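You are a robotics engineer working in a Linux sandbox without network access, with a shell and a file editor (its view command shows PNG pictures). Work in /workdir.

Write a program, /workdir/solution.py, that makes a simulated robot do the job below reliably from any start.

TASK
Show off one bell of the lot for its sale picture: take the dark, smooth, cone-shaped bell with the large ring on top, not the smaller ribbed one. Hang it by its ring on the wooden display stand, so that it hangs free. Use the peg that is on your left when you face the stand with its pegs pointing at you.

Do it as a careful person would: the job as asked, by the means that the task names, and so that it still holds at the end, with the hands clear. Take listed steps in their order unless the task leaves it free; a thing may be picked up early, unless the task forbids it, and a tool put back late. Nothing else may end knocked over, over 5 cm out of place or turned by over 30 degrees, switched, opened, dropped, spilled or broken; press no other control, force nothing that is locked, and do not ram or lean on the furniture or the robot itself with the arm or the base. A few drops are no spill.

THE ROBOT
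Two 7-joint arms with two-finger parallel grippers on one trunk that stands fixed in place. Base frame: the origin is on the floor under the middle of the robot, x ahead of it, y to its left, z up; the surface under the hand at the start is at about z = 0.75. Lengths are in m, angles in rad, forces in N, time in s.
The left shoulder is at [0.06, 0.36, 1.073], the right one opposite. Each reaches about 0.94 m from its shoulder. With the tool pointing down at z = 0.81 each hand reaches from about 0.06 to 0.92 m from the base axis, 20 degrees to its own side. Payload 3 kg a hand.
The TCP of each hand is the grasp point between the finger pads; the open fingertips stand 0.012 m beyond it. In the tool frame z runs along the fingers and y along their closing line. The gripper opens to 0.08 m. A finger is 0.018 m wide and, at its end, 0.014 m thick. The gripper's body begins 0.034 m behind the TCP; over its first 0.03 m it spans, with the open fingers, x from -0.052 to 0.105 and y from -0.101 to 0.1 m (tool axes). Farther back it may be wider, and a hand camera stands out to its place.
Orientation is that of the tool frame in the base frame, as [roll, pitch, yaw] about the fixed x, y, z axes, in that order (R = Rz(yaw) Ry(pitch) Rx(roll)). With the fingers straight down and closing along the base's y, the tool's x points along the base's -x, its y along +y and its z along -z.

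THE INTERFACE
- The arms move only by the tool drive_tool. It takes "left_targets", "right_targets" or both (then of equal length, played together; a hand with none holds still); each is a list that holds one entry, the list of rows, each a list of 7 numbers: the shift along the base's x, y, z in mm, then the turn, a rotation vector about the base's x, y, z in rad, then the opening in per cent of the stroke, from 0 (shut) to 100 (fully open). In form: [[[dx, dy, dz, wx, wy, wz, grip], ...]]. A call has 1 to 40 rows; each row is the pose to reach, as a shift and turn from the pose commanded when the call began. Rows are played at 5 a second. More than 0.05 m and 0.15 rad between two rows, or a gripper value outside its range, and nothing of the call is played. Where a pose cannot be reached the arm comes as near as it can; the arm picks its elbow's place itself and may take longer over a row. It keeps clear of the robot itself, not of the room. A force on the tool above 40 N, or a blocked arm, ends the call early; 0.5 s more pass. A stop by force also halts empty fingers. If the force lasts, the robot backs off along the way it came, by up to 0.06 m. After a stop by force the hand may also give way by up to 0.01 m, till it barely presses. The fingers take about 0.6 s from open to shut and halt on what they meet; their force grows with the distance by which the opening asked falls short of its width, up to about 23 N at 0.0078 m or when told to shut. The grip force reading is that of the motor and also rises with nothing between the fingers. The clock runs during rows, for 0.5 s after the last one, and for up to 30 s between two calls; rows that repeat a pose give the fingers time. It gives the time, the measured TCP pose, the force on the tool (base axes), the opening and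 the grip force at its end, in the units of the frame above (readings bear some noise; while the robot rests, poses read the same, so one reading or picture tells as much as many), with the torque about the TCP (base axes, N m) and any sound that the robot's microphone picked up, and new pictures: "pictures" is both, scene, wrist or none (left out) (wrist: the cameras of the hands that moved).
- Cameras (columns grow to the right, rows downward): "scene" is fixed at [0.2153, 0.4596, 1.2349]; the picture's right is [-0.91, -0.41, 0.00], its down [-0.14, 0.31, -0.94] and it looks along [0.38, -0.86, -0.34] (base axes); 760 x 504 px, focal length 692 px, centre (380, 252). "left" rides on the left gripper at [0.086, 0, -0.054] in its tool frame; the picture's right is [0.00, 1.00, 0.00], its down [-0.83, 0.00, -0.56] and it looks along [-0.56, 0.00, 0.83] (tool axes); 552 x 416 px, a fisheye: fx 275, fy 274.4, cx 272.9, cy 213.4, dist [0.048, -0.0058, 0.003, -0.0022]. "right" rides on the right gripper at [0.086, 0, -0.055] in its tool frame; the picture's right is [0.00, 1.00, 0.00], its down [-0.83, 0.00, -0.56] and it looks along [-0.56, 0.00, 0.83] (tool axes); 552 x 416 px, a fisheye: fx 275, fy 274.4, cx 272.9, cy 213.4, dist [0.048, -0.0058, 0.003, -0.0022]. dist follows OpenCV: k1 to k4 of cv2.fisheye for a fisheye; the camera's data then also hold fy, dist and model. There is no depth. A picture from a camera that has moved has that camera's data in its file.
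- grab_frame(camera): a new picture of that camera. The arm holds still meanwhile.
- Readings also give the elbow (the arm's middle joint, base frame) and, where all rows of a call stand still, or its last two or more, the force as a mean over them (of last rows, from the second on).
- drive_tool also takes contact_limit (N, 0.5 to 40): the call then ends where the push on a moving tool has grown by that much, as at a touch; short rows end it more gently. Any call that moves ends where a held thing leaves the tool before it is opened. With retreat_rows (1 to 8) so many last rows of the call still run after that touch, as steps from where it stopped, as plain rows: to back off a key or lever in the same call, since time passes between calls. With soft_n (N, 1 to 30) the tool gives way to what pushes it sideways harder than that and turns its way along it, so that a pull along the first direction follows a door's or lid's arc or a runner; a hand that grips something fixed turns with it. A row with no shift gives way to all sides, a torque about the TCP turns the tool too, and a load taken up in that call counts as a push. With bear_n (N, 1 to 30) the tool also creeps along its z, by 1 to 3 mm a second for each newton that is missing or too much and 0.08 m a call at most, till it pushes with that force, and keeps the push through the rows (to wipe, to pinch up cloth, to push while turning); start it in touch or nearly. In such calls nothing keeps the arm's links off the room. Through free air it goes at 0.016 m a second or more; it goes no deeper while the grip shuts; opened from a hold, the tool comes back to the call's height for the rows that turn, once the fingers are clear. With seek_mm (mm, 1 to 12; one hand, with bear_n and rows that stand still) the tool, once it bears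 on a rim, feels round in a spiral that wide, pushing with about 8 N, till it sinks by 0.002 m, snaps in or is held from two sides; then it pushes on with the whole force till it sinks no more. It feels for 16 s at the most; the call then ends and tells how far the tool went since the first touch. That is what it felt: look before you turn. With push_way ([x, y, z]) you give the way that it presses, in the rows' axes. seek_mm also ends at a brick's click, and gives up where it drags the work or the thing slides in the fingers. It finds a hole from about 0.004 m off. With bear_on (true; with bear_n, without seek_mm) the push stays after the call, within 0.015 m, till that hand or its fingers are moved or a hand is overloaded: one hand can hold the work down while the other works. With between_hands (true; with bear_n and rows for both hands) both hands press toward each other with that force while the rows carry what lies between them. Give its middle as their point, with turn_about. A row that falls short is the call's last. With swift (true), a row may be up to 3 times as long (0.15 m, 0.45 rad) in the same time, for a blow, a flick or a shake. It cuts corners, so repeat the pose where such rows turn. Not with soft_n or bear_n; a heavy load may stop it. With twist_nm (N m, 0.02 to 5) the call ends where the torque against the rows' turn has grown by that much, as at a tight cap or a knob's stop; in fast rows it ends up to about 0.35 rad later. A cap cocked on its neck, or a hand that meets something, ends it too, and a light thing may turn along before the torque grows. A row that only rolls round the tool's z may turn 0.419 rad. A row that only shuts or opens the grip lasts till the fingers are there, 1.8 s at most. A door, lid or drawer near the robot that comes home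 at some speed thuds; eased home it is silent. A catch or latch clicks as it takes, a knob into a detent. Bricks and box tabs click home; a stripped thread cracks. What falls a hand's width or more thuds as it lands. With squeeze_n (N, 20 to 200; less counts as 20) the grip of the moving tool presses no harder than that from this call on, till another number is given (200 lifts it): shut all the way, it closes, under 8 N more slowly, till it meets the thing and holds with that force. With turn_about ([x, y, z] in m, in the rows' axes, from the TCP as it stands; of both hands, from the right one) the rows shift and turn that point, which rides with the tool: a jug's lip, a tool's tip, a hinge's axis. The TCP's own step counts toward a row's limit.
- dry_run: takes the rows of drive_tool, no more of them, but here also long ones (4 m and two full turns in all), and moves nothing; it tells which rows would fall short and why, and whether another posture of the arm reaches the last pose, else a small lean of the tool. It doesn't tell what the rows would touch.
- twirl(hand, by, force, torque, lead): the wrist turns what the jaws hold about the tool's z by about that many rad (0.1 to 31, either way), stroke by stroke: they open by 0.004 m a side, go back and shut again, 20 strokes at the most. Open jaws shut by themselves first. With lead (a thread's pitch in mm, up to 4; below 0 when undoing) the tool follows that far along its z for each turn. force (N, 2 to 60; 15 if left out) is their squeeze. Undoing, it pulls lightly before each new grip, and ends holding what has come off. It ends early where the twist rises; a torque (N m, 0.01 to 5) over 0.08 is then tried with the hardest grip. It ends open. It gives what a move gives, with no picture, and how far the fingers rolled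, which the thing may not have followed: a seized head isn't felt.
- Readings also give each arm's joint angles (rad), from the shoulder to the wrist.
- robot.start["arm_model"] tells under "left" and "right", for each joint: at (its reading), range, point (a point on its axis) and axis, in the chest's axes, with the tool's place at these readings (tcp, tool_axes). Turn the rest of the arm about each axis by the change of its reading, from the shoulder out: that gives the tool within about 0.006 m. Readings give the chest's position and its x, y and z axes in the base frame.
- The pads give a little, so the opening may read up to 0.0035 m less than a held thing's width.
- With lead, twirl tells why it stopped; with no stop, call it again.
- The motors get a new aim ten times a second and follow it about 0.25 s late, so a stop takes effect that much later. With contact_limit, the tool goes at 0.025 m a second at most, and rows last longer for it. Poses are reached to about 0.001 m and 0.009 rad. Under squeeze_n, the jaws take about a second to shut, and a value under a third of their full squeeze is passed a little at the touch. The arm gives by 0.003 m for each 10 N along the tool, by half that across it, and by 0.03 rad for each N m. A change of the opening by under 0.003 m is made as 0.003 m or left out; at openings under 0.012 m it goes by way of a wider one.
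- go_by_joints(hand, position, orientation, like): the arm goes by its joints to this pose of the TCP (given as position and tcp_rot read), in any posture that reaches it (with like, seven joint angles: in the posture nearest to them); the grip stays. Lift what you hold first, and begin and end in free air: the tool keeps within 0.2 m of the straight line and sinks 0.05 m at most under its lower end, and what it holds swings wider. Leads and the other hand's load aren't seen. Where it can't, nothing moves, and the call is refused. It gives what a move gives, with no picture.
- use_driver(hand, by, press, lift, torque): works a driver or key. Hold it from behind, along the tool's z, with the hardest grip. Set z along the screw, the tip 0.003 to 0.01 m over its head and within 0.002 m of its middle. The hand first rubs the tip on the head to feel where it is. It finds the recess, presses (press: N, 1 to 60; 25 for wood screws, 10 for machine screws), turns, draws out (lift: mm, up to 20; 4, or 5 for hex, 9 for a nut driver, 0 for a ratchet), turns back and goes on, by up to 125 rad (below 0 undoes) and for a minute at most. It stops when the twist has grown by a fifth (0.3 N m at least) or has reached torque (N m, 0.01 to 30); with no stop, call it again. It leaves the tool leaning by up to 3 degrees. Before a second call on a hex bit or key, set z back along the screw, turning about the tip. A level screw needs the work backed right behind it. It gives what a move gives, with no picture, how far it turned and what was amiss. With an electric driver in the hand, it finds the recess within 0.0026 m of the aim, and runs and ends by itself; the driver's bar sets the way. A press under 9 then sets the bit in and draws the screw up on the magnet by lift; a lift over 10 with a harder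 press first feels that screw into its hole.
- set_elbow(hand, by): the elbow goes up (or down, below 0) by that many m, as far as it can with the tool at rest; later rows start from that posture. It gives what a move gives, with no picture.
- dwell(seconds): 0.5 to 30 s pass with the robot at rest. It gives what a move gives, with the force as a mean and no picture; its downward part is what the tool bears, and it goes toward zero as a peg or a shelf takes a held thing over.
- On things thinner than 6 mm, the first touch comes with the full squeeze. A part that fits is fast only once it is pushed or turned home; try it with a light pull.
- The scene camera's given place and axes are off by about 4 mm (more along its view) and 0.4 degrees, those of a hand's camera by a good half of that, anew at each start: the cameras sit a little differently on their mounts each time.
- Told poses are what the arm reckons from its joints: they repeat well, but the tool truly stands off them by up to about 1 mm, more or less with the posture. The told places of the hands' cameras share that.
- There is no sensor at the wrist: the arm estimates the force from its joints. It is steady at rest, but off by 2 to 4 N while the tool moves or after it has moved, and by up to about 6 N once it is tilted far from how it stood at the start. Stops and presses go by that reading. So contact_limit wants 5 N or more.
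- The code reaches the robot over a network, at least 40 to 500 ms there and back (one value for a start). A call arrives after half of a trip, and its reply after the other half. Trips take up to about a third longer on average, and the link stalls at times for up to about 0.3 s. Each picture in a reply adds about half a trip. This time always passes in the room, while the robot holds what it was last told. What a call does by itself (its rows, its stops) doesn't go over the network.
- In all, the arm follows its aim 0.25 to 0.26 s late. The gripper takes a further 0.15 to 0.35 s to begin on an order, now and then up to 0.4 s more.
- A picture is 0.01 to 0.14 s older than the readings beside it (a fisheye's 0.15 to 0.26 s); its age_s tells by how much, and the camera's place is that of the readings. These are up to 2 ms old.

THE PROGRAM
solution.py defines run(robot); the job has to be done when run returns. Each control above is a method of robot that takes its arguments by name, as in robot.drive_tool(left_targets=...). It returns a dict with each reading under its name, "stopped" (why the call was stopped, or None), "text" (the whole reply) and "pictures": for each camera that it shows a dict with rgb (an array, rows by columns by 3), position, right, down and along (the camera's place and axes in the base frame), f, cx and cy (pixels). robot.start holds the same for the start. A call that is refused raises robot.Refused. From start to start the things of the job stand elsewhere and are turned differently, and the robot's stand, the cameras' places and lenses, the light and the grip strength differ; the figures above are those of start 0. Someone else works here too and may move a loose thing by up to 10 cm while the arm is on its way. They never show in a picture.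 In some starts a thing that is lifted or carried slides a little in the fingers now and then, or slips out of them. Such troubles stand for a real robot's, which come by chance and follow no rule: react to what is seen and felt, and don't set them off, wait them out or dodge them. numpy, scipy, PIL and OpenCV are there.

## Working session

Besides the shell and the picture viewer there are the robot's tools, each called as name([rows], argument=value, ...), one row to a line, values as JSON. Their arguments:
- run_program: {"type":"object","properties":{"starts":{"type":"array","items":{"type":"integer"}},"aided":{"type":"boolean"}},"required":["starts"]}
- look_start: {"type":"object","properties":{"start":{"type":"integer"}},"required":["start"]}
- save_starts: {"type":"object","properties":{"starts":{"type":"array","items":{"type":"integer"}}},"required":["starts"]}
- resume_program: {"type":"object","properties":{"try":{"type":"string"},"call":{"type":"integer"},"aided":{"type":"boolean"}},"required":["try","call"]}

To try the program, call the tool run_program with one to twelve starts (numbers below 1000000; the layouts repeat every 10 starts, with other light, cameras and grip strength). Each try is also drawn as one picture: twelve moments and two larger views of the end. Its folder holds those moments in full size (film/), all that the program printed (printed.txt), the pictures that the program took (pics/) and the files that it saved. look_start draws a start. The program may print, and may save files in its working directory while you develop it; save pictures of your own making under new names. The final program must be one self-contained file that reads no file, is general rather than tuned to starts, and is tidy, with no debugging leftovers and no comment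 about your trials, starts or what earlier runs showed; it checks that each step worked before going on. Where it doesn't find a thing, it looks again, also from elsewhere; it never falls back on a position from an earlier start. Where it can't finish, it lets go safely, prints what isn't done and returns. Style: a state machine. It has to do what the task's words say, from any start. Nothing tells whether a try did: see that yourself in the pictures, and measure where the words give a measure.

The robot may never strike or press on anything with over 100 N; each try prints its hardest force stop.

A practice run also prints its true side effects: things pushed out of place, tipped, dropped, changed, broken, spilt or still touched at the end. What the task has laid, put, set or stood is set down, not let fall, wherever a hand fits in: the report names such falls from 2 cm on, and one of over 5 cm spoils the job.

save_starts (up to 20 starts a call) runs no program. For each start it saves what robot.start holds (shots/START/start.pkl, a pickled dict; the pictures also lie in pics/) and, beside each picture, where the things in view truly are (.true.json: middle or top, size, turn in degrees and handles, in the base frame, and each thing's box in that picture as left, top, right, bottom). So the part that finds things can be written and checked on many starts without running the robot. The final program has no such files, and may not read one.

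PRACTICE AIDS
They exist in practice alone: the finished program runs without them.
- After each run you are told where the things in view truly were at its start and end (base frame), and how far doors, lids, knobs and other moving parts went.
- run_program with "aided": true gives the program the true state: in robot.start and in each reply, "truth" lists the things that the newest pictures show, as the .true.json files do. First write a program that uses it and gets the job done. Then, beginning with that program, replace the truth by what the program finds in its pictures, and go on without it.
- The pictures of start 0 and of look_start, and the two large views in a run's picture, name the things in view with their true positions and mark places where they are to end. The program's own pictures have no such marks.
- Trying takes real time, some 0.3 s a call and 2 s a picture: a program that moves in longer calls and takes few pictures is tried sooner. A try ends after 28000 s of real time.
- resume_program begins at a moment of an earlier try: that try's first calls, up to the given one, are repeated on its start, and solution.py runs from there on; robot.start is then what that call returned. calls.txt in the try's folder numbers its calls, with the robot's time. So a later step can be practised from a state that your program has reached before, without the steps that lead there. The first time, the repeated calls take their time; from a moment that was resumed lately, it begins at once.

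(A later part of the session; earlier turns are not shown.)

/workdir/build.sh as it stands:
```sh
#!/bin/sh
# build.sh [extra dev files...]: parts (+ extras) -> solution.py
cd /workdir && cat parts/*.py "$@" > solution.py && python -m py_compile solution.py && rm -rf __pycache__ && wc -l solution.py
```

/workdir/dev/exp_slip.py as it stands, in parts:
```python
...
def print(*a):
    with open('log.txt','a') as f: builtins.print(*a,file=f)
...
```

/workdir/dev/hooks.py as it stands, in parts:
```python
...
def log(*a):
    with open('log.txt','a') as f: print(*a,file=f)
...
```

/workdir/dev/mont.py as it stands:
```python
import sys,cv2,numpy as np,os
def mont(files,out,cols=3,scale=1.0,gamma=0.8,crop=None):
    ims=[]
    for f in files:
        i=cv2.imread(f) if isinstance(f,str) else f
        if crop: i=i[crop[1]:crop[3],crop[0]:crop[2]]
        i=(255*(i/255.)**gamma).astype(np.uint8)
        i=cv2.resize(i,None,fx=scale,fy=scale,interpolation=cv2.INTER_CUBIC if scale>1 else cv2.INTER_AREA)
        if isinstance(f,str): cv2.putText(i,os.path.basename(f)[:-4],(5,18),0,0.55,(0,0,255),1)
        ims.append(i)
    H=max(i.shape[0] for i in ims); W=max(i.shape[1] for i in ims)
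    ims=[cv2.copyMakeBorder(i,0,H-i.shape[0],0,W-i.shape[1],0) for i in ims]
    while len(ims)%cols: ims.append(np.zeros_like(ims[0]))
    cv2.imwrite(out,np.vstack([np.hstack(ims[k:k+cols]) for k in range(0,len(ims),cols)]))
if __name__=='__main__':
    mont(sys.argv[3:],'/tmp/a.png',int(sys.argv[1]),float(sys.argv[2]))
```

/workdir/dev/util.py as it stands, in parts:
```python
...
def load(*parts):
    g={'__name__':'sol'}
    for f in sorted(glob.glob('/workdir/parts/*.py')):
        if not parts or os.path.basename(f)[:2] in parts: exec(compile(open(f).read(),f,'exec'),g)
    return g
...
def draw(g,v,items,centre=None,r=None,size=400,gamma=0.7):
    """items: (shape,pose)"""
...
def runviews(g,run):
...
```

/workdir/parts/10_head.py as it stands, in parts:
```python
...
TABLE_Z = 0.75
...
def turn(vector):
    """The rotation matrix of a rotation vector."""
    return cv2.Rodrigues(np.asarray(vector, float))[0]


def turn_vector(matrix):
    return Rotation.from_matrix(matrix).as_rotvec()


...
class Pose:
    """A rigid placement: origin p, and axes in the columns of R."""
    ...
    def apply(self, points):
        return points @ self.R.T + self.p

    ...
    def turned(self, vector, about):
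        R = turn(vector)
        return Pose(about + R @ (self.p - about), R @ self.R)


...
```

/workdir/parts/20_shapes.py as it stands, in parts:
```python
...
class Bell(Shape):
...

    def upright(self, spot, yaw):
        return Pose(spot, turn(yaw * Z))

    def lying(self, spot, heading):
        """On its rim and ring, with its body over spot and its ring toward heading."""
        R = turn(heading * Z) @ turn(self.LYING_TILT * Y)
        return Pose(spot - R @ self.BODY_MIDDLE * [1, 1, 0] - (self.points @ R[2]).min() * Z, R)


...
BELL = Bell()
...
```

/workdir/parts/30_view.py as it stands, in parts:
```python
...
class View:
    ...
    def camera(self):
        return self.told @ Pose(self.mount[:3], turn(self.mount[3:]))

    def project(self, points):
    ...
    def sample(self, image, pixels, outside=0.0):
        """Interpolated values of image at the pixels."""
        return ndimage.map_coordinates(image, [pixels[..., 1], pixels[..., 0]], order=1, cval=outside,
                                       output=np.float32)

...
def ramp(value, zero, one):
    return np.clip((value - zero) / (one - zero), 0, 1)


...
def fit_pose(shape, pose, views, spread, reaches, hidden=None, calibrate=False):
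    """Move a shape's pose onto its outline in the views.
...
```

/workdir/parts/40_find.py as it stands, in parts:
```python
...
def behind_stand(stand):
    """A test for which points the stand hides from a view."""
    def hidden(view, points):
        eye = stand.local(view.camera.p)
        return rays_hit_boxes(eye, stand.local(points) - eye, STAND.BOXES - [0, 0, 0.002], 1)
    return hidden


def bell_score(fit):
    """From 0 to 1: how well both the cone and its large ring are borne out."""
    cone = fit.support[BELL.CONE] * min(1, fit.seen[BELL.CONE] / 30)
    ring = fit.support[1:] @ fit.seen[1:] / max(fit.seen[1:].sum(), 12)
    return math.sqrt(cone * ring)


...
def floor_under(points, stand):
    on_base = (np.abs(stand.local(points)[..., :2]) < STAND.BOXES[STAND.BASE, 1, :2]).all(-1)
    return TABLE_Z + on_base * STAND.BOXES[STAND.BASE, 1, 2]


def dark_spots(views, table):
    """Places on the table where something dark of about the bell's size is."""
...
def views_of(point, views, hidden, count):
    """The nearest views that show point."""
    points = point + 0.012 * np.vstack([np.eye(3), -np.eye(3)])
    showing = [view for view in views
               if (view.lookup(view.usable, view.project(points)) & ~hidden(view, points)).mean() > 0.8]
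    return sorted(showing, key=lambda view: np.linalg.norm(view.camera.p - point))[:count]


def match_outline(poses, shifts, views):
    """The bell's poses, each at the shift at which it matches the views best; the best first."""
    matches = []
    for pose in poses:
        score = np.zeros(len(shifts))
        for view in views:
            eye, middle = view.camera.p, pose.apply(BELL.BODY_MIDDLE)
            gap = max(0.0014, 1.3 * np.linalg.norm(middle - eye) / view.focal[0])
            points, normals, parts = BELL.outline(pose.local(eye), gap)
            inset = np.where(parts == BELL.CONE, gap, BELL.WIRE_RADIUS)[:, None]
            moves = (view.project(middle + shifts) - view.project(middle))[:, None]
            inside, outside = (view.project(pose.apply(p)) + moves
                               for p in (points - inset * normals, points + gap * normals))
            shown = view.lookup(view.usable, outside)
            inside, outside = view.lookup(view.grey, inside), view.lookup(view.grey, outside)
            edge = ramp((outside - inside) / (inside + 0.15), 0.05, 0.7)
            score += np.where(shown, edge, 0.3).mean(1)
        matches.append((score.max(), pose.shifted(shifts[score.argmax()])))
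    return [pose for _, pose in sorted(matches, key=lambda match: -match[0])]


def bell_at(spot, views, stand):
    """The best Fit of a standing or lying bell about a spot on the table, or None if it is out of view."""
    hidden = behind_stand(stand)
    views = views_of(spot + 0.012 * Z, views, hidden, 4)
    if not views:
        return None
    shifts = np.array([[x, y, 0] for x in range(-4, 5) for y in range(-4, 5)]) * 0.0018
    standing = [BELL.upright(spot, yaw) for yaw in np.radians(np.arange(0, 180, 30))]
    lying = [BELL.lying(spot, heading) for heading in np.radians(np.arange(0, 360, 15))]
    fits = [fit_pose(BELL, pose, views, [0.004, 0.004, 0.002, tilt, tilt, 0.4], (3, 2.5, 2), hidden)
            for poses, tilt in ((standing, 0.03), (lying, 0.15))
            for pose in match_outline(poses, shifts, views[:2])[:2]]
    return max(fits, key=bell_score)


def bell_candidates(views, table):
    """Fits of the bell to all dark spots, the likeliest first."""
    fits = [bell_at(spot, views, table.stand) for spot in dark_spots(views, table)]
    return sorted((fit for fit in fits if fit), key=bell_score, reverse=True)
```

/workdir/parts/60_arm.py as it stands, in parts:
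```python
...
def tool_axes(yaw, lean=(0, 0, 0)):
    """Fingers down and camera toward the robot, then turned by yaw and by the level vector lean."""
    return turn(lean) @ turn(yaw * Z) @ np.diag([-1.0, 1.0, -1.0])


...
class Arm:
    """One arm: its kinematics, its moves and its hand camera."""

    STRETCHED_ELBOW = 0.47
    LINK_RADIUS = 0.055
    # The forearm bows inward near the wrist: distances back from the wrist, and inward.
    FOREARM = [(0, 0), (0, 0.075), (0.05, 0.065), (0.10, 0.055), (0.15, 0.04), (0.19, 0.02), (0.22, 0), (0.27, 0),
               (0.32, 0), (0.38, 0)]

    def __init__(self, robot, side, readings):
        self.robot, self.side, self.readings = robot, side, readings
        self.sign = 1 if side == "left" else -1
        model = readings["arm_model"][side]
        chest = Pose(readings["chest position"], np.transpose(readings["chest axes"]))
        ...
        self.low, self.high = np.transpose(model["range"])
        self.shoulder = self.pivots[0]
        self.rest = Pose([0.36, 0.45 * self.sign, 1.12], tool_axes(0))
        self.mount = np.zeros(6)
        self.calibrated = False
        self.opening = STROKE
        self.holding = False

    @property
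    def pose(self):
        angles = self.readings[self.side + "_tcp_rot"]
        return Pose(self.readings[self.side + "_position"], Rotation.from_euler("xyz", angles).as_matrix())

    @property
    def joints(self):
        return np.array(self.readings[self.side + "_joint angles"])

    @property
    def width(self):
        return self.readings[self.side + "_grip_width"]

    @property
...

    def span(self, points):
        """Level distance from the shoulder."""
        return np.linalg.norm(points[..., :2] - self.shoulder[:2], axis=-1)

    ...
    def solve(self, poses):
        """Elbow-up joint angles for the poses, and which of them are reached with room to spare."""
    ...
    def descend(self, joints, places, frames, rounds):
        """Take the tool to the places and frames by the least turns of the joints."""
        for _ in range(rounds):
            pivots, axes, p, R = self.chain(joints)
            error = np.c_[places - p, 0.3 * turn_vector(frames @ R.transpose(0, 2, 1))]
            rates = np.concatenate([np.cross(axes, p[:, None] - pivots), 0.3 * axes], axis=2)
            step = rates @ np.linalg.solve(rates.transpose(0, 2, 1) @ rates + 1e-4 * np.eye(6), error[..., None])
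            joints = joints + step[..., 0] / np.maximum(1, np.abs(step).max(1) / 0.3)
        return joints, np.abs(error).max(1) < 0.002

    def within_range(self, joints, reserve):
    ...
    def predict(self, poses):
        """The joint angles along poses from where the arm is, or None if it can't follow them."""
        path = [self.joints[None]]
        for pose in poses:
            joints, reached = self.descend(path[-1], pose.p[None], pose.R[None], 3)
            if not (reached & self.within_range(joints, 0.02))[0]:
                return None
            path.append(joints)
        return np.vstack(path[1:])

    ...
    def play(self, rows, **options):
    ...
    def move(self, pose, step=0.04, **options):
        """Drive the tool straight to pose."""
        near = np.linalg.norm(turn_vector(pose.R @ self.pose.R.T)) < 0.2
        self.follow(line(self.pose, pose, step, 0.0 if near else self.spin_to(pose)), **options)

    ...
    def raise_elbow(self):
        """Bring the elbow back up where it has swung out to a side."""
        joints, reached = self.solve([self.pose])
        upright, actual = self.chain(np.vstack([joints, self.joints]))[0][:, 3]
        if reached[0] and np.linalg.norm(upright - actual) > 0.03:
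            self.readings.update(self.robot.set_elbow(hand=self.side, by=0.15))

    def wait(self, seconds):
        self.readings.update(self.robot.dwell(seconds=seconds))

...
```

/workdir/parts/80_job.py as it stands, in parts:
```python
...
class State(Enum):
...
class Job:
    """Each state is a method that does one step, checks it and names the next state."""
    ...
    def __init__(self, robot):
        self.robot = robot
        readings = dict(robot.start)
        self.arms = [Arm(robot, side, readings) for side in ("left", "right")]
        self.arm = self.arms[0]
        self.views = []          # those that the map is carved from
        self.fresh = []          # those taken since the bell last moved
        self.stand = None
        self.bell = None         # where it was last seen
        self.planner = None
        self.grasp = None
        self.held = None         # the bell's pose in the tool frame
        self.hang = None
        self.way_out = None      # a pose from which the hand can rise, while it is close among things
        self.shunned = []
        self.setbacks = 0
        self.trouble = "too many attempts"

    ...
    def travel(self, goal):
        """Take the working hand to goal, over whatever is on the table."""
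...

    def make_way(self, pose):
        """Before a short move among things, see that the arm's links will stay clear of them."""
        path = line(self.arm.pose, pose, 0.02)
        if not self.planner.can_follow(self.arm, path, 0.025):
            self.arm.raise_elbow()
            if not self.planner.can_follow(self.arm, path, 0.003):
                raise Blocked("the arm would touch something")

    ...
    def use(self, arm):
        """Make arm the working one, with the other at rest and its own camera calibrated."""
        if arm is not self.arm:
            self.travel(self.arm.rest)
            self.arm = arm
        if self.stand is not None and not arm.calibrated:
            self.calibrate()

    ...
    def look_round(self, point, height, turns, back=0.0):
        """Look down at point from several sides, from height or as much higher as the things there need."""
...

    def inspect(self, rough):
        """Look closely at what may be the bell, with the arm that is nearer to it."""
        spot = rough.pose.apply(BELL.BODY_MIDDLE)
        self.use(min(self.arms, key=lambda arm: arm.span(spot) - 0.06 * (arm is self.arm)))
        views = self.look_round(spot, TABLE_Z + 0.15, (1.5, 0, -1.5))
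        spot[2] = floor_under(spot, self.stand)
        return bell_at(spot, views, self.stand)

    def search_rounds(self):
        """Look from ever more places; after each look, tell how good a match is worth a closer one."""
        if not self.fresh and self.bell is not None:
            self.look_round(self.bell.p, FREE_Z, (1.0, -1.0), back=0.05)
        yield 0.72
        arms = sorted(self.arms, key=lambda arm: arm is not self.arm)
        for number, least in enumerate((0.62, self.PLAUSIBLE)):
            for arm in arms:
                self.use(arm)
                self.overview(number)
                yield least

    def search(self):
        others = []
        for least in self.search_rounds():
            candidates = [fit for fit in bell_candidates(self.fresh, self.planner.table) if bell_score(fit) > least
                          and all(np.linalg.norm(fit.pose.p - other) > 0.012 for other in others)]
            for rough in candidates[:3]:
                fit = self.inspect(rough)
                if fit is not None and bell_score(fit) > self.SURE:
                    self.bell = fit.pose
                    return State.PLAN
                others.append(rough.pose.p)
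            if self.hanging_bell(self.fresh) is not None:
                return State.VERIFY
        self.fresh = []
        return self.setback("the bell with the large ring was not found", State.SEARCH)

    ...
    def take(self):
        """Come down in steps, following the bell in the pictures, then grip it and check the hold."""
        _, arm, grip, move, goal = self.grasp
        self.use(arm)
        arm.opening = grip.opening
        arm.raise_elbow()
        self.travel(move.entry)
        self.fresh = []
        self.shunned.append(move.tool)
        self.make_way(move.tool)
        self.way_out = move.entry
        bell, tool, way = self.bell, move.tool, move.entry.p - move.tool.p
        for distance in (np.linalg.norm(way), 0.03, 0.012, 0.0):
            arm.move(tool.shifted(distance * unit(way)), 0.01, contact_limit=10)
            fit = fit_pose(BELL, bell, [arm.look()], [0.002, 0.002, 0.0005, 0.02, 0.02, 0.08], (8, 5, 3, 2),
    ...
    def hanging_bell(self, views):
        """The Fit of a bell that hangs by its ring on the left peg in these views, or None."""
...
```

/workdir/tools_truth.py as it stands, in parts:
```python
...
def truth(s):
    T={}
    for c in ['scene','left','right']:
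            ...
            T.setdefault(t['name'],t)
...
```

```bash
cd /workdir && cat > dev/exp_flip.py <<'E'

def run(robot):
    np.set_printoptions(precision=2,suppress=True,linewidth=200)
    job=Job(robot); arm=job.arm
    def gbj(like):
        t=arm.readings['time_s']
        try:
            r=robot.go_by_joints(hand='left',position=arm.readings['left_position'],orientation=arm.readings['left_tcp_rot'],like=[float(v) for v in like])
            arm.readings.update(r); print(' ok %.1fs'%(r['time_s']-t),arm.joints,r['stopped'],np.round(arm.pose.p,3))
        except robot.Refused as e: print(' refused',e)
    for p in ([0.55,0.36,1.12],[0.36,0.45,1.12],[0.72,0.25,1.06],[0.62,0.3,1.12]):
        arm.move(Pose(p,tool_axes(0)))
        up=arm.solve([arm.pose])[0][0]; print(p,up)
        fl=up.copy(); fl[0]-=2.6; fl[1]*=-1; fl[2]+=2.6
        gbj(fl); gbj(up)
    arm.move(Pose([0.55,0.36,1.12],tool_axes(0)))
    up=arm.solve([arm.pose])[0][0]; fl=up.copy(); fl[0]-=2.6; fl[1]*=-1; fl[2]+=2.6; gbj(fl)
    for p in ([0.8,0.2,1.04],[0.36,0.45,1.12]):
        arm.move(Pose(p,tool_axes(0))); print(p,arm.joints)
        gbj(arm.solve([arm.pose])[0][0])
E
./build.sh dev/exp_flip.py
```

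```text
1679 solution.py
```

run_program(starts=[0], aided=true)

```text
start 0: the program ran to its end; ended at 67 s after 18 calls; force stops 0; side effects: none; picture: runs/016_start0/film.png
truly, at the start (base frame, m): ring top bell middle [0.756, -0.051, 0.774], turned 89.0 degrees; left peg of the display stand top [0.464, -0.335, 0.939], turned 34.0 degrees; tiny chain bell middle [0.675, -0.083, 0.756], turned to 0.0 degrees (shut 0.0, open 360.0); tiny string bell middle [0.663, 0.055, 0.761], turned to 0.1 degrees (shut 0.0, open 360.0); mini cow bell clip jaw middle [0.804, -0.099, 0.793], turned to -0.0 degrees (shut 0.0, open 32.0); mini cow bell clip middle [0.809, -0.098, 0.787], turned to -0.6 degrees (shut -55.0, open 55.0); mini cow bell clip jaw middle [0.822, -0.136, 0.793], turned to -0.0 degrees (shut 0.0, open 32.0); ribbed bell middle [0.805, -0.053, 0.766], turned -42.0 degrees; postal scale tare button middle [0.544, -0.585, 0.769], slid to -0.0 (shut 0.0, open 0.002); mini cow bell clip middle [0.827, -0.135, 0.787], turned to -0.6 degrees (shut -55.0, open 55.0); mini cow bell middle [0.807, -0.099, 0.762], turned -81.0 degrees; display stand middle [0.505, -0.306, 0.849], turned 34.0 degrees; small chain bell middle [0.726, -0.181, 0.756], turned to -0.2 degrees (shut 0.0, open 360.0); small chain bell clapper middle [0.713, -0.184, 0.753], turned to 0.0 degrees (shut -26.0, open 26.0); totem pole bell middle [0.867, -0.001, 0.802], turned -69.0 degrees; small string bell middle [0.79, 0.115, 0.764], turned to -3.0 degrees (shut 0.0, open 360.0)
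truly, at the end (base frame, m): ring top bell middle [0.756, -0.051, 0.774], turned 89.0 degrees; left peg of the display stand top [0.464, -0.335, 0.939], turned 34.0 degrees; postal scale tare button middle [0.544, -0.585, 0.769], slid to -0.0 (shut 0.0, open 0.002); display stand middle [0.505, -0.306, 0.849], turned 34.0 degrees; postal scale middle [0.63, -0.53, 0.759], turned -90.0 degrees; pen middle [0.565, -0.675, 0.755], turned -30.0 degrees; large poly bag middle [0.612, 0.394, 0.752]; ball can lid middle [0.779, 0.485, 0.957], turned -55.0 degrees
truly, parts that move: tiny chain bell turns from 0 (shut) to 360 (open) degrees: 0 at the start, 0 to 0 on the way, 0 at the end; tiny string bell turns from 0 (shut) to 360 (open) degrees: 0.1 at the start, 0.1 to 0.1 on the way, 0.1 at the end; mini cow bell clip jaw turns from 0 (shut) to 32 (open) degrees: -0 at the start, -0 to -0 on the way, -0 at the end; mini cow bell clip turns from -55 (shut) to 55 (open) degrees: -0.6 at the start, -0.6 to -0.6 on the way, -0.6 at the end; mini cow bell clip jaw turns from 0 (shut) to 32 (open) degrees: -0 at the start, -0 to -0 on the way, -0 at the end; postal scale tare button slides from 0 (shut) to 2 (open) mm: -0 at the start, -0 to -0 on the way, -0 at the end; mini cow bell clip turns from -55 (shut) to 55 (open) degrees: -0.6 at the start, -0.6 to -0.6 on the way, -0.6 at the end; small chain bell turns from 0 (shut) to 360 (open) degrees: -0.2 at the start, -0.2 to -0.2 on the way, -0.2 at the end
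[0.55, 0.36, 1.12] [-0.   -0.21  0.    2.18  0.    1.17 -0.  ]
 ok 5.3s [-2.45  0.26  2.5   2.17 -0.16  1.19  0.13] None [0.55 0.36 1.12]
 ok 5.1s [-0.02 -0.21  0.01  2.17  0.01  1.18 -0.01] None [0.55 0.36 1.12]
[0.36, 0.45, 1.12] [-0.29 -0.79 -0.    2.64  0.    1.29 -0.29]
 ok 5.8s [-2.73  0.94  2.6   2.62 -0.43  1.41  0.14] None [0.36 0.45 1.12]
 ok 5.5s [-0.28 -0.79 -0.01  2.64 -0.01  1.29 -0.29] None [0.36 0.45 1.12]
[0.72, 0.25, 1.06] [0.17 0.38 0.   1.58 0.   1.18 0.16]
 ok 4.8s [-2.46 -0.46  2.51  1.57  0.28  1.21 -0.  ] None [0.72 0.25 1.06]
 ok 5.1s [0.16 0.39 0.01 1.57 0.   1.19 0.16] None [0.72 0.25 1.06]
[0.62, 0.3, 1.12] [ 0.11  0.01 -0.    1.93 -0.    1.2   0.11]
 ok 4.9s [ 0.12  0.01 -0.01  1.93 -0.01  1.2   0.11] None [0.62 0.3  1.12]
 ok 0.9s [ 0.12  0.01 -0.01  1.93 -0.01  1.2   0.11] None [0.62 0.3  1.12]
 ok 5.2s [-2.45  0.26  2.51  2.17 -0.17  1.19  0.14] None [0.55 0.36 1.12]
[0.8, 0.2, 1.04] [-2.51 -0.89  2.36  1.    0.58  1.45 -0.01]
 ok 5.6s [ 0.2   0.76  0.02  1.02 -0.01  1.36  0.22] None [0.8  0.2  1.04]
[0.36, 0.45, 1.12] [-0.05 -0.81 -0.2   2.64 -0.15  1.3  -0.15]
 ok 1.2s [-0.28 -0.79 -0.01  2.64 -0.01  1.29 -0.29] None [0.36 0.45 1.12]
```

```bash
cd /workdir && python - <<'E'
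import re
def sub(f,a,b):
    s=open(f).read(); assert s.count(a)==1,(f,a,s.count(a)); open(f,'w').write(s.replace(a,b))
sub('parts/20_shapes.py','''    def upright(self, spot, yaw):
        return Pose(spot, turn(yaw * Z))

    def lying(self, spot, heading):
        """On its rim and ring, with its body over spot and its ring toward heading."""
        R = turn(heading * Z) @ turn(self.LYING_TILT * Y)
        return Pose(spot - R @ self.BODY_MIDDLE * [1, 1, 0] - (self.points @ R[2]).min() * Z, R)
''','''    def placements(self, spot, tilt, headings, rolls):
        """Poses with the body over spot and the lowest point at its height, for so many headings and rolls."""
        for heading, roll in itertools.product(range(headings), range(rolls)):
            R = turn(2 * math.pi * heading / headings * Z) @ turn(tilt * Y) @ turn(math.pi * roll / rolls * Z)
            yield Pose(spot - R @ self.BODY_MIDDLE * [1, 1, 0] - (self.points @ R[2]).min() * Z, R)
''')
sub('parts/40_find.py','''def bell_at(spot, views, stand):
    """The best Fit of a standing or lying bell about a spot on the table, or None if it is out of view."""
    hidden = behind_stand(stand)
    views = views_of(spot + 0.012 * Z, views, hidden, 4)
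    if not views:
        return None
    shifts = np.array([[x, y, 0] for x in range(-4, 5) for y in range(-4, 5)]) * 0.0018
    standing = [BELL.upright(spot, yaw) for yaw in np.radians(np.arange(0, 180, 30))]
    lying = [BELL.lying(spot, heading) for heading in np.radians(np.arange(0, 360, 15))]
    fits = [fit_pose(BELL, pose, views, [0.004, 0.004, 0.002, tilt, tilt, 0.4], (3, 2.5, 2), hidden)
            for poses, tilt in ((standing, 0.03), (lying, 0.15))
            for pose in match_outline(poses, shifts, views[:2])[:2]]
    return max(fits, key=bell_score)
''','''def bell_at(spot, views, stand, propped=False):
    """The best Fit of a bell about a spot on the table, or None if the spot is out of view.

    The bell stands or lies flat; if propped, it may lean on something in any way.
    """
    hidden = behind_stand(stand)
    views = views_of(spot + 0.012 * Z, views, hidden, 4)
    if not views:
        return None
    if propped:
        lifts = (0, 2, 5)
        families = [(tilt, 8 if tilt < 0.5 else 20, 3, 0.2) for tilt in (0.2, 0.45, 0.8, 1.2, 1.55, 1.87, 2.2)]
    else:
        lifts = (0,)
        families = [(0, 1, 6, 0.03), (BELL.LYING_TILT, 24, 1, 0.15)]
    shifts = 0.0018 * np.array(list(itertools.product(range(-4, 5), range(-4, 5), lifts)))
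    fits = [fit_pose(BELL, pose, views, [0.004, 0.004, 0.002, play, play, 0.4], (3, 2.5, 2), hidden)
            for *family, play in families
            for pose in match_outline(BELL.placements(spot, *family), shifts, views[:2 + propped])[:2]]
    return max(fits, key=bell_score)
''')
E
cat > /tmp/a4.py <<'E'
import sys,time; sys.path.insert(0,'/workdir/dev')
from util import *
np.set_printoptions(precision=2,suppress=True,linewidth=200)
g=load()
for run in sys.argv[1:]:
    arms,V,T=runviews(g,run); L=open(f'/workdir/runs/{run}/log.txt').read()
    st=T['display stand']; stand=g['Pose']([*st['centre'][:2],.75],g['turn'](np.radians(st['yaw'])*g['Z']))
    for m in re.finditer(r'calibrate (\w+) .*mount \[(.*)\]',L): arms[m[1]].mount[:]=np.array(m[2].split(),float)/1000
    for m in re.finditer(r'\[(\d+)\] inspect rough (\S+) -> (\S+) \[.*?\] \[(.*?)\] tilt (\d+)',L):
        k=int(m[1]); vs=[v for v in V if v.call<=k][-3:]; p=np.array(m[4].split(),float)/1000
        spots=g['table_grid'](1)[0,0]
        f0=None
        # body middle from the logged origin is unknown for lying poses: try the plain fit about a few spots
        for d in ([0,0],[.008,0],[-.008,0],[0,.008],[0,-.008]) if int(m[5])>40 else ([0,0],):
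            f=g['bell_at'](np.array([p[0]+d[0],p[1]+d[1],.75]),vs,stand)
            if f and (f0 is None or g['bell_score'](f)>g['bell_score'](f0)): f0=f
        if f0 is None: continue
        s=f0.pose.apply(g['BELL'].BODY_MIDDLE); s[2]=.75
        t=time.time(); f=g['bell_at'](s,vs,stand,True); tb=vs[-1].truth.get('ring top bell')
        print(k,m[3],'plain %.2f propped %.2f'%(g['bell_score'](f0),g['bell_score'](f)),f.support,np.round(f.pose.p*1000),'tilt %.0f'%np.degrees(np.arccos(f.pose.R[2,2])),'true' if np.linalg.norm(np.array(tb['centre'])-s)<.035 else '',tb.get('tilt'),'%.1fs'%(time.time()-t))
E
python /tmp/a4.py 015_start3 015_start6
```

```text
33 0.98 plain 0.98 propped 0.44 [0.68 0.27 0.79] [843. 141. 751.] tilt 29 true 0 2.6s
77 0.22 plain 0.26 propped 0.34 [0.19 0.67 0.41] [ 674. -130.  779.] tilt 126  9 2.4s
84 0.22 plain 0.28 propped 0.39 [0.37 0.42 0.  ] [ 486. -549.  763.] tilt 11  9 2.8s
101 0.42 plain 0.42 propped 0.78 [0.83 0.76 0.64] [778. 199. 751.] tilt 9 true 9 3.0s
130 0.34 plain 0.33 propped 0.33 [0.32 0.4  0.21] [1054. -569.  753.] tilt 15  9 2.8s
138 0.30 plain 0.31 propped 0.35 [0.29 0.45 0.39] [ 468. -588.  765.] tilt 97  9 2.8s
145 0.12 plain 0.11 propped 0.22 [0.14 0.28 0.4 ] [ 191. -903.  777.] tilt 127  9 2.7s
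163 0.36 plain 0.40 propped 0.55 [0.47 0.64 0.  ] [ 749. -140.  790.] tilt 128  9 1.9s
171 0.24 plain 0.25 propped 0.30 [0.19 0.4  0.62] [ 779. -161.  766.] tilt 63  9 2.7s
179 0.33 plain 0.32 propped 0.31 [0.34 0.32 0.21] [1049. -170.  756.] tilt 18  9 2.6s
224 0.46 plain 0.42 propped 0.79 [0.82 0.78 0.69] [778. 199. 752.] tilt 9 true 9 2.6s
233 0.33 plain 0.33 propped 0.33 [0.35 0.35 0.23] [1048. -566.  759.] tilt 28  9 2.6s
242 0.26 plain 0.33 propped 0.43 [0.26 0.68 0.81] [943. 213. 778.] tilt 127  9 2.7s
272 0.32 plain 0.32 propped 0.30 [0.29 0.47 0.05] [1050. -175.  755.] tilt 12  9 2.7s
280 0.27 plain 0.30 propped 0.35 [0.25 0.61 0.25] [ 466. -593.  772.] tilt 106  9 2.6s
325 0.45 plain 0.47 propped 0.80 [0.82 0.79 0.71] [778. 199. 752.] tilt 9 true 9 2.6s
334 0.34 plain 0.34 propped 0.38 [0.36 0.41 0.37] [1057. -572.  753.] tilt 11  9 3.1s
342 0.34 plain 0.39 propped 0.37 [0.23 0.49 0.68] [ 740. -156.  768.] tilt 106  9 2.8s
379 0.24 plain 0.31 propped 0.39 [0.35 0.44 0.  ] [ 486. -550.  763.] tilt 13  9 2.6s
417 0.52 plain 0.42 propped 0.79 [0.83 0.75 0.81] [778. 199. 752.] tilt 9 true 9 2.6s
426 0.35 plain 0.35 propped 0.45 [0.32 0.63 0.  ] [1054. -584.  760.] tilt 43  9 2.5s
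435 0.39 plain 0.39 propped 0.40 [0.31 0.47 0.54] [ 741. -152.  763.] tilt 102  9 2.6s
36 0.82 plain 0.82 propped 0.55 [0.78 0.35 0.42] [770. 202. 750.] tilt 10 true 0 2.8s
64 0.98 plain 0.98 propped 0.98 [0.97 1.   1.  ] [485. 138. 765.] tilt 107 true 107 2.7s
94 0.95 plain 0.96 propped 0.44 [0.72 0.3  0.22] [404. 129. 750.] tilt 13 true 0 2.7s
121 0.98 plain 0.98 propped 0.98 [0.96 1.   0.99] [262.  16. 764.] tilt 106 true 107 2.8s
150 0.99 plain 0.99 propped 0.99 [0.97 1.   1.  ] [434.  13. 764.] tilt 106 true 107 2.7s
181 0.93 plain 0.93 propped 0.47 [0.73 0.45 0.11] [467. 186. 750.] tilt 11 true 0 2.5s
210 0.93 plain 0.92 propped 0.47 [0.72 0.3  0.35] [379. 127. 750.] tilt 12 true 0 2.4s
238 0.93 plain 0.94 propped 0.51 [0.78 0.37 0.29] [298.  12. 750.] tilt 10 true 0 2.4s
```

```bash
cd /workdir && cat > dev/sub.py <<'E'
def sub(f,a,b):
    f='/workdir/parts/'+[n for n in __import__('os').listdir('/workdir/parts') if n.startswith(f)][0]
    s=open(f).read(); assert s.count(a)==1,(f,a,s.count(a)); open(f,'w').write(s.replace(a,b))
def between(f,a,b,new):
    f='/workdir/parts/'+[n for n in __import__('os').listdir('/workdir/parts') if n.startswith(f)][0]
    s=open(f).read(); assert s.count(a)==1,(f,a,s.count(a)); i=s.index(a); j=s.index(b,i+1) if b else len(s)
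    open(f,'w').write(s[:i]+new+s[j:])
E
python - <<'E'
import sys; sys.path.insert(0,'/workdir/dev')
from sub import *
between('40','def bell_at(','def bell_candidates','''def fit_best(poses, views, hidden, play, lifts=(0,)):
    """The best Fit from the poses, each of which may be off by a few mm, and in its tilt by play."""
    shifts = 0.0018 * np.array(list(itertools.product(range(-4, 5), range(-4, 5), lifts)))
    return max((fit_pose(BELL, pose, views, [0.004, 0.004, 0.002, play, play, 0.4], (3, 2.5, 2), hidden)
                for pose in match_outline(poses, shifts, views[:1 + len(lifts)])[:2]), key=bell_score)


def bell_at(spot, views, stand):
    """The best Fit of a standing or lying bell about a spot on the table, or None if it is out of view."""
    hidden = behind_stand(stand)
    views = views_of(spot + 0.012 * Z, views, hidden, 4)
    if not views:
        return None
    return max(fit_best(BELL.placements(spot, 0, 1, 6), views, hidden, 0.03),
               fit_best(BELL.placements(spot, BELL.LYING_TILT, 24, 1), views, hidden, 0.15), key=bell_score)


def propped_bell_at(spot, views, stand):
    """The best Fit of a bell that leans on something in any way."""
    hidden = behind_stand(stand)
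    fit = max((fit_best(BELL.placements(spot, tilt, 8 if tilt < 0.5 else 20, 3), views, hidden, 0.2, (0, 2, 5))
               for tilt in (0.2, 0.45, 0.8, 1.2, 1.55, 1.87, 2.2)), key=bell_score)
    for _ in range(3):
        middle = fit.pose.apply(BELL.BODY_MIDDLE)
        near = [fit.pose.turned(roll * fit.pose.R[:, 2], middle).turned(swing, middle)
                for roll in (-1, 0, 1) for swing in itertools.product((-0.12, 0, 0.12), repeat=3)]
        fit = max(fit, fit_best(near, views, hidden, 0.2, (-1, 0, 1)), key=bell_score)
    return fit


''')
sub('40',"match_outline(poses, shifts, views[:1 + len(lifts)])","match_outline(poses, shifts, views[:3])")
E
sed -i "s/g\['bell_at'\](s,vs,stand,True)/g['propped_bell_at'](s,vs,stand)/" /tmp/a4.py; python /tmp/a4.py 015_start3 015_start6 | cut -c1-120
```

```text
33 0.98 plain 0.98 propped 0.44 [0.68 0.27 0.79] [843. 141. 751.] tilt 29 true 0 4.5s
77 0.22 plain 0.28 propped 0.42 [0.32 0.68 0.21] [ 671. -122.  766.] tilt 109  9 5.0s
84 0.22 plain 0.28 propped 0.41 [0.37 0.44 0.  ] [ 487. -550.  764.] tilt 11  9 4.2s
101 0.42 plain 0.50 propped 0.80 [0.83 0.79 0.71] [778. 199. 751.] tilt 9 true 9 4.4s
130 0.34 plain 0.33 propped 0.33 [0.32 0.4  0.21] [1054. -569.  753.] tilt 15  9 4.5s
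138 0.30 plain 0.32 propped 0.49 [0.33 0.78 0.42] [ 469. -589.  763.] tilt 102  9 4.7s
145 0.12 plain 0.12 propped 0.25 [0.18 0.29 0.44] [ 198. -911.  780.] tilt 130  9 4.6s
163 0.36 plain 0.40 propped 0.56 [0.46 0.68 0.  ] [ 749. -141.  789.] tilt 128  9 4.0s
171 0.24 plain 0.25 propped 0.30 [0.19 0.4  0.62] [ 779. -161.  766.] tilt 63  9 5.0s
179 0.33 plain 0.32 propped 0.35 [0.51 0.27 0.16] [1038. -174.  760.] tilt 51  9 5.0s
224 0.46 plain 0.46 propped 0.82 [0.83 0.8  0.88] [778. 199. 752.] tilt 9 true 9 4.5s
233 0.33 plain 0.33 propped 0.38 [0.44 0.28 0.42] [1048. -566.  761.] tilt 30  9 4.7s
242 0.26 plain 0.29 propped 0.49 [0.28 0.87 0.75] [951. 220. 772.] tilt 121  9 4.7s
272 0.32 plain 0.32 propped 0.34 [0.51 0.27 0.15] [1038. -174.  760.] tilt 51  9 4.8s
280 0.27 plain 0.32 propped 0.36 [0.29 0.46 0.43] [ 463. -601.  768.] tilt 101  9 4.8s
325 0.45 plain 0.47 propped 0.80 [0.82 0.79 0.71] [778. 199. 752.] tilt 9 true 9 4.5s
334 0.34 plain 0.34 propped 0.38 [0.36 0.41 0.37] [1057. -572.  753.] tilt 11  9 4.9s
342 0.34 plain 0.39 propped 0.37 [0.23 0.49 0.68] [ 740. -156.  768.] tilt 106  9 4.7s
379 0.24 plain 0.25 propped 0.40 [0.37 0.44 0.  ] [ 487. -550.  764.] tilt 11  9 4.1s
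417 0.52 plain 0.42 propped 0.79 [0.83 0.75 0.81] [778. 199. 752.] tilt 9 true 9 4.5s
426 0.35 plain 0.35 propped 0.45 [0.32 0.63 0.  ] [1054. -584.  760.] tilt 43  9 3.9s
435 0.39 plain 0.35 propped 0.45 [0.35 0.5  0.67] [ 739. -151.  757.] tilt 90  9 3.7s
36 0.82 plain 0.82 propped 0.81 [0.91 0.83 0.6 ] [770. 202. 749.] tilt 1 true 0 3.5s
64 0.98 plain 0.98 propped 0.98 [0.97 1.   1.  ] [485. 138. 765.] tilt 107 true 107 3.7s
94 0.95 plain 0.96 propped 0.46 [0.73 0.27 0.33] [404. 129. 750.] tilt 12 true 0 3.5s
121 0.98 plain 0.98 propped 0.98 [0.97 1.   0.99] [262.  16. 764.] tilt 106 true 107 3.8s
150 0.99 plain 0.99 propped 0.99 [0.98 1.   1.  ] [434.  13. 764.] tilt 107 true 107 3.7s
181 0.93 plain 0.93 propped 0.93 [0.93 0.99 0.82] [467. 186. 749.] tilt 0 true 0 3.6s
210 0.93 plain 0.92 propped 0.52 [0.73 0.42 0.3 ] [379. 127. 749.] tilt 13 true 0 3.7s
238 0.93 plain 0.94 propped 0.94 [0.93 1.   0.84] [298.  12. 749.] tilt 0 true 0 3.4s
```

```bash
cd /workdir && python - <<'E'
import sys; sys.path.insert(0,'/workdir/dev')
from sub import *
sub('40',"        score = np.zeros(len(shifts))\n","        on_edge, seen = np.zeros((len(shifts), 2)), np.zeros(2)\n")
sub('40',"""            score += np.where(shown, edge, 0.3).mean(1)
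""","""            cone_and_ring = np.c_[parts == BELL.CONE, parts != BELL.CONE]
            on_edge += np.where(shown, edge, 0.3) @ cone_and_ring
            seen += cone_and_ring.sum(0)
        score = (on_edge / np.maximum(seen, 12) + 0.1).prod(1)
""")
sub('40',"for roll in (-1, 0, 1) for swing","for roll in (-1, -0.5, 0, 0.5, 1) for swing")
sub('40',"for _ in range(3):\n        middle","for _ in range(2):\n        middle")
sub('40',"8 if tilt < 0.5 else 20, 3)","10 if tilt < 0.5 else 20, 4)")
E
python /tmp/a4.py 015_start3 015_start6 | cut -c1-120 | awk '/true/{print; next} {print $1,$4,$6}' | tr '\n' ';' | sed 's/s;/s\n/g'
```

```text
33 0.98 plain 0.98 propped 0.97 [0.94 1.   0.98] [843. 141. 749.] tilt 0 true 0 4.3s
77 0.28 0.42;84 0.28 0.41;101 0.42 plain 0.50 propped 0.80 [0.84 0.79 0.71] [778. 199. 751.] tilt 9 true 9 4.1s
130 0.34 0.48;138 0.32 0.49;145 0.12 0.26;163 0.40 0.72;171 0.25 0.42;179 0.32 0.43;224 0.46 plain 0.42 propped 0.82 [0.83 0.8  0.87] [778. 199. 752.] tilt 9 true 9 4.1s
233 0.33 0.47;242 0.29 0.48;272 0.32 0.45;280 0.32 0.46;325 0.45 plain 0.46 propped 0.78 [0.82 0.77 0.62] [778. 199. 752.] tilt 9 true 9 4.1s
334 0.34 0.49;342 0.39 0.37;379 0.25 0.39;417 0.52 plain 0.51 propped 0.79 [0.84 0.74 0.75] [778. 199. 751.] tilt 9 true 9 4.4s
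426 0.35 0.47;435 0.35 0.42;36 0.82 plain 0.82 propped 0.80 [0.9  0.83 0.59] [770. 202. 749.] tilt 1 true 0 4.2s
64 0.98 plain 0.98 propped 0.98 [0.97 1.   1.  ] [485. 138. 765.] tilt 107 true 107 4.2s
94 0.95 plain 0.96 propped 0.96 [0.94 1.   0.96] [404. 129. 749.] tilt 0 true 0 4.0s
121 0.98 plain 0.98 propped 0.98 [0.97 1.   0.99] [262.  16. 764.] tilt 106 true 107 4.2s
150 0.99 plain 0.99 propped 0.99 [0.98 1.   1.  ] [434.  13. 764.] tilt 107 true 107 4.2s
181 0.93 plain 0.93 propped 0.93 [0.92 1.   0.84] [467. 186. 749.] tilt 0 true 0 4.0s
210 0.93 plain 0.92 propped 0.92 [0.93 0.98 0.82] [379. 127. 749.] tilt 0 true 0 4.0s
238 0.93 plain 0.94 propped 0.94 [0.92 1.   0.88] [298.  12. 749.] tilt 0 true 0 4.0s
```

```bash
cd /workdir && cat > /tmp/a5.py <<'E'
import sys; sys.path.insert(0,'/workdir/dev')
from util import *
g=load(); arms,V,T=runviews(g,'015_start3')
arms['left'].mount[:]=np.array([-0.3,-1.3,-1.1,2.,-2.2,-3.7])/1000; arms['right'].mount[:]=np.array([-0.2,-1.2,-0.9,1.8,2.3,1.6])/1000
st=T['display stand']; stand=g['Pose']([*st['centre'][:2],.75],g['turn'](np.radians(st['yaw'])*g['Z']))
vs=[v for v in V if v.call<=163][-3:]; print([(v.call,np.round(v.camera.p,2)) for v in vs])
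f=max((g['propped_bell_at'](np.array([x,y,.75]),vs,stand) for x,y in ((.742,-.145),(.75,-.145),(.742,-.137))),key=g['bell_score']); print(f.support,f.seen,f.pose.p)
cv2.imwrite('/tmp/a.png',np.hstack([draw(g,v,[(g['BELL'],f.pose)],size=300) for v in vs]))
E
python /tmp/a5.py
```

```text
[(156, array([0.48, 0.08, 1.13])), (158, array([0.49, 0.29, 1.13])), (163, array([ 0.72, -0.07,  0.95]))]
[0.63692244 0.88054994 0.        ] [160.  53.   4.] [ 0.74018478 -0.14980375  0.75829441]
```

View /tmp/a.png

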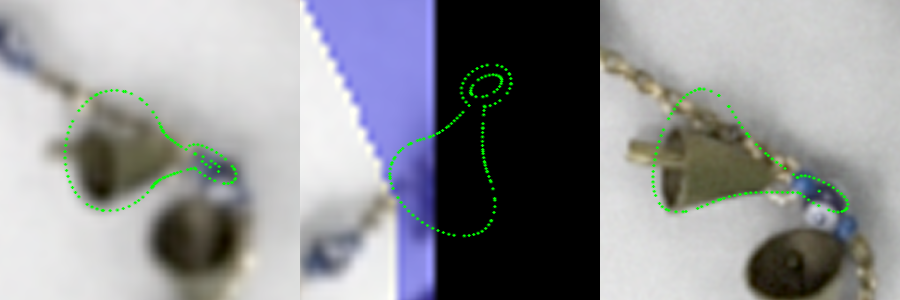

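```bash
cd /workdir && cat > /tmp/a6.py <<'E'
import sys,time; sys.path.insert(0,'/workdir/dev')
from util import *
np.set_printoptions(precision=2,suppress=True,linewidth=200)
g=load(); tr=[];im=[]
for run in sys.argv[1:]:
    try: arms,V,T=runviews(g,run)
    except Exception as e: continue
    L=open(f'/workdir/runs/{run}/log.txt').read()
    st=T['display stand']; stand=g['Pose']([*st['centre'][:2],.75],g['turn'](np.radians(st['yaw'])*g['Z']))
    for m in re.finditer(r'calibrate (\w+) .*mount \[(.*)\]',L): arms[m[1]].mount[:]=np.array(m[2].split(),float)/1000
    for m in re.finditer(r'\[(\d+)\] inspect rough (\S+) -> (\S+) \[.*?\] \[(.*?)\] tilt (\d+)',L):
        k=int(m[1]); vs=[v for v in V if v.call<=k][-3:]; p=np.array(m[4].split(),float)/1000
        f=g['bell_at'](np.array([p[0],p[1],.75]),vs,stand)
        if f is None: continue
        pts=f.pose.apply(g['box_points']([np.array([[-.006,-.006,.003],[.006,.006,.012]])],.003))
        col=np.median([[np.median(v.sample(v.rgb[...,c],v.project(pts))) for c in range(3)] for v in vs],axis=0)
        tb=vs[-1].truth.get('ring top bell'); t=np.linalg.norm(np.array(tb['centre'])-p)<.035
        (tr if t else im).append('%s%s'%(col,'L' if int(m[5])>40 else '')+('' if t else str(np.round(p[:2],2))))
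    del V
print('true',*tr); print('imp',*im)
E
python /tmp/a6.py $(ls runs | grep -E '^01[0125]')
```

```text
true [0.12 0.11 0.07] [0.1  0.08 0.05]L [0.12 0.11 0.08] [0.14 0.12 0.09] [0.09 0.07 0.05] [0.11 0.1  0.07] [0.13 0.11 0.08] [0.08 0.07 0.05] [0.1  0.09 0.06] [0.11 0.1  0.07] [0.07 0.06 0.04] [0.09 0.07 0.04] [0.08 0.07 0.04] [0.09 0.08 0.05] [0.08 0.07 0.04] [0.12 0.1  0.07] [0.14 0.13 0.09] [0.12 0.11 0.08] [0.13 0.11 0.08]L [0.11 0.09 0.05]L [0.13 0.12 0.09] [0.1  0.09 0.05]L [0.1  0.09 0.05]L [0.08 0.07 0.04]L [0.09 0.08 0.05]L [0.1  0.09 0.05]L [0.14 0.13 0.09]L [0.09 0.08 0.05]L [0.14 0.13 0.09] [0.12 0.11 0.07] [0.07 0.06 0.04] [0.11 0.1  0.07] [0.14 0.13 0.09] [0.08 0.07 0.04]L [0.07 0.06 0.03]L [0.06 0.05 0.03]L [0.07 0.06 0.03]L [0.07 0.06 0.03]L [0.07 0.05 0.03]L [0.11 0.1  0.06] [0.08 0.07 0.05] [0.12 0.1  0.07] [0.13 0.12 0.09] [0.12 0.12 0.08] [0.08 0.07 0.04] [0.11 0.09 0.06] [0.11 0.09 0.06] [0.11 0.1  0.06] [0.1  0.09 0.06] [0.11 0.1  0.07] [0.1  0.09 0.05]L [0.13 0.12 0.08] [0.12 0.11 0.07]L [0.11 0.09 0.06]L [0.13 0.12 0.08] [0.14 0.13 0.09] [0.13 0.12 0.08]
imp [0.19 0.16 0.09][ 0.83 -0.12] [0.18 0.15 0.07][ 0.81 -0.12] [0.47 0.45 0.43]L[ 0.67 -0.12] [0.19 0.18 0.18][ 0.49 -0.55] [0.23 0.26 0.24][ 1.05 -0.57] [0.58 0.59 0.58]L[ 0.47 -0.59] [0.46 0.43 0.41]L[ 0.19 -0.91] [0.3  0.28 0.18]L[ 0.74 -0.14] [0.29 0.27 0.2 ][ 0.77 -0.16] [0.25 0.28 0.26][ 1.06 -0.17] [0.22 0.25 0.23][ 1.06 -0.58] [0.27 0.26 0.19]L[0.95 0.21] [0.27 0.29 0.27][ 1.06 -0.17] [0.62 0.62 0.62]L[ 0.47 -0.59] [0.23 0.26 0.25][ 1.06 -0.58] [0.29 0.28 0.17]L[ 0.74 -0.15] [0.19 0.18 0.18][ 0.49 -0.55] [0.21 0.23 0.21][ 1.06 -0.58] [0.29 0.28 0.17]L[ 0.74 -0.15]
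```

```bash
cd /workdir && python - <<'E'
import sys; sys.path.insert(0,'/workdir/dev')
from sub import *
sub('40','''def bell_candidates(views, table):
    """Fits of the bell to all dark spots, the likeliest first."""
    fits = [bell_at(spot, views, table.stand) for spot in dark_spots(views, table)]
    return sorted((fit for fit in fits if fit), key=bell_score, reverse=True)
''','''def is_dark(point, views):
    """Whether the views show something as dark as the bell at point."""
    points = point + 0.003 * np.array(list(itertools.product((-1, 0, 1), repeat=3)))
    return np.median([view.sample(view.grey, view.project(points), 1.0) for view in views]) < 0.23
''')
sub('60','''            error = np.c_[places - p, 0.3 * turn_vector(frames @ R.transpose(0, 2, 1))]
''','''            error = np.c_[places - p, 0.3 * turn_vector(frames @ R.transpose(0, 2, 1))]
            if np.abs(error).max() < 0.0005:
                break
''')
sub('60','''/ np.maximum(1, np.abs(step).max(1) / 0.3)
''','''/ np.maximum(1, np.abs(step).max(1) / 0.3)
            joints[:, :3] = np.clip(joints[:, :3], -self.SHOULDER_RANGE, self.SHOULDER_RANGE)
''')
sub('60',"pose.R[None], 3)","pose.R[None], 12)")
sub('60',"    LINK_RADIUS = 0.055\n","    SHOULDER_RANGE = 2.4    # beyond it, the arm swings its elbow out to spare the shoulder's joints\n    LINK_RADIUS = 0.055\n")
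sub('60','''    def span(self, points):''','''    @property
    def twisted(self):
        """Whether the upper arm has rolled so far that the elbow no longer stays up."""
        return abs(self.joints[2]) > 1.3

    def span(self, points):''')
sub('60','''    def wait(self, seconds):''','''    def untwist(self):
        """In free air, swing the arm back into the elbow-up posture."""
        self.readings.update(self.robot.go_by_joints(
            hand=self.side, position=self.readings[self.side + "_position"],
            orientation=self.readings[self.side + "_tcp_rot"], like=self.solve([self.pose])[0][0].tolist()))

    def wait(self, seconds):''')
sub('80','''    def make_way(self, pose):''','''    def straighten(self):
        """Give the empty working arm the elbow-up posture that the plans count on."""
        if self.arm.twisted:
            self.travel(self.arm.rest)
            self.arm.untwist()
        self.arm.raise_elbow()

    def make_way(self, pose):''')
sub('80','''        views = []
        self.arm.raise_elbow()
''','''        views = []
        self.straighten()
''')
sub('80','''        arm.opening = grip.opening
        arm.raise_elbow()
''','''        arm.opening = grip.opening
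        self.straighten()
''')
between('80','    def inspect(','    def search_rounds','''    def inspect(self, spot):
        """Look closely at what may be the bell, with the arm that is nearer to it. Gives its pose, or None."""
        self.use(min(self.arms, key=lambda arm: arm.span(spot) - 0.06 * (arm is self.arm)))
        views = self.look_round(spot, TABLE_Z + 0.15, (1.5, 0, -1.5))
        if len(views) < 3:
            views += self.look_round(spot, TABLE_Z + 0.15, (2.5, -2.5))
        spot = np.r_[spot[:2], floor_under(spot, self.stand)]
        fit = bell_at(spot, views, self.stand)
        if fit is None or not is_dark(fit.pose.apply(BELL.BODY_MIDDLE), views):
            return None
        if bell_score(fit) < 0.85 and len(views) >= 3:
            fit = max(fit, propped_bell_at(spot, views, self.stand), key=bell_score)
        return fit.pose if bell_score(fit) > self.SURE else None

    def candidates(self, least):
        """Places within reach that may hold the bell; better matches and those near its last place first."""
        rated = []
        for spot in dark_spots(self.fresh, self.planner.table):
            fit = bell_at(spot, self.fresh, self.stand) if min(arm.span(spot) for arm in self.arms) < 0.93 else None
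            if fit is not None:
                nearness = 0 if self.bell is None else ramp(np.linalg.norm((spot - self.bell.p)[:2]), 0.25, 0.08)
                rated.append((bell_score(fit) + 0.2 * nearness, fit.pose.apply(BELL.BODY_MIDDLE)))
        return [spot for merit, spot in sorted(rated, key=lambda entry: -entry[0]) if merit > least]

''')
between('80','''            candidates = [fit for fit in bell_candidates''','''            if self.hanging_bell(self.fresh)''','''            spots = [spot for spot in self.candidates(least)
                     if all(np.linalg.norm(spot - other) > 0.012 for other in others)]
            for spot in spots[:3]:
                bell = self.inspect(spot)
                if bell is not None:
                    self.bell = bell
                    return State.PLAN
                others.append(spot)
''')
E
sed -i "s|^_wrap(Job,'inspect'.*|_wrap(Job,'inspect',lambda r,s,sp: 'spot %s -> '%np.round(sp[:2],3)+('None' if r is None else _d(r)))\n_wrap(Arm,'untwist',lambda r,s: s.side)\n_wrap(globals(),'propped_bell_at',lambda r,*a: '%.2f %s'%(bell_score(r),_d(r.pose)))|" dev/trace.py
./build.sh dev/hooks.py dev/trace.py; sed -n 1,200p /tmp/t2.py | head -40
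```

```text
1790 solution.py
import sys,time; sys.path.insert(0,'/workdir/dev')
from util import *
g=load(); globals().update({k:v for k,v in g.items() if not k.startswith('__')})
np.set_printoptions(precision=3,suppress=True,linewidth=200)
def desc(gr,bell):
    if not gr: return 'None'
    t=gr.move.tool; h=t.inverse()@bell; u=-t.R[2]
    return f"{gr.arm.side} {gr.grip.name} {gr.goal.name} cost {gr.cost:.2f} (pick {gr.move.cost:.2f}) pitch {np.degrees(np.arctan2(u[0],u[2])):.0f} roll {np.degrees(np.arcsin(u[1])):.0f} yaw {np.degrees(yaw_and_lean(t.R)[0]):.0f} ring {h.apply(BELL.RING_MIDDLE)*1000} entry {gr.move.entry.p-t.p}"
for s in [0,1,4,5,7,9]:
    arms,V,T=runviews(g,f'008_start{s}'); t=T['display stand']; b=T['ring top bell']
    for side in arms:
        W=[v for v in V if v.side==side]
        f=find_stand(W[:4])
        st=fit_pose(STAND,Pose([*f.pose.p[:2],.75],f.pose.R),W,[.01,.01,.0005,.001,.001,.1],(12,8,5,3,2,2),calibrate=True).pose
    bell=BELL.upright(np.r_[b['centre'][:2],.75],math.radians(b['yaw']+90))
    m=TableMap(V,st,bell); P=Planner(list(arms.values()),m)
    print(s,'flower',(m.at(cv2.dilate(m.clutter,disc(2)),np.array(T['totem pole bell']['centre'])+[.002,-.167,0])-.75)*1000)
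    for bl in [bell,BELL.lying(bell.p,1.0),BELL.lying(np.array([.42,.25,.75]),2.0)]:
        t0=time.time(); gr=P.grasp(bl,[]); t1=time.time(); r=gr and P.route(gr.arm,gr.move.entry)
        print('   ',desc(gr,bl),round(t1-t0,1),r and len(r),round(time.time()-t1,1))
```

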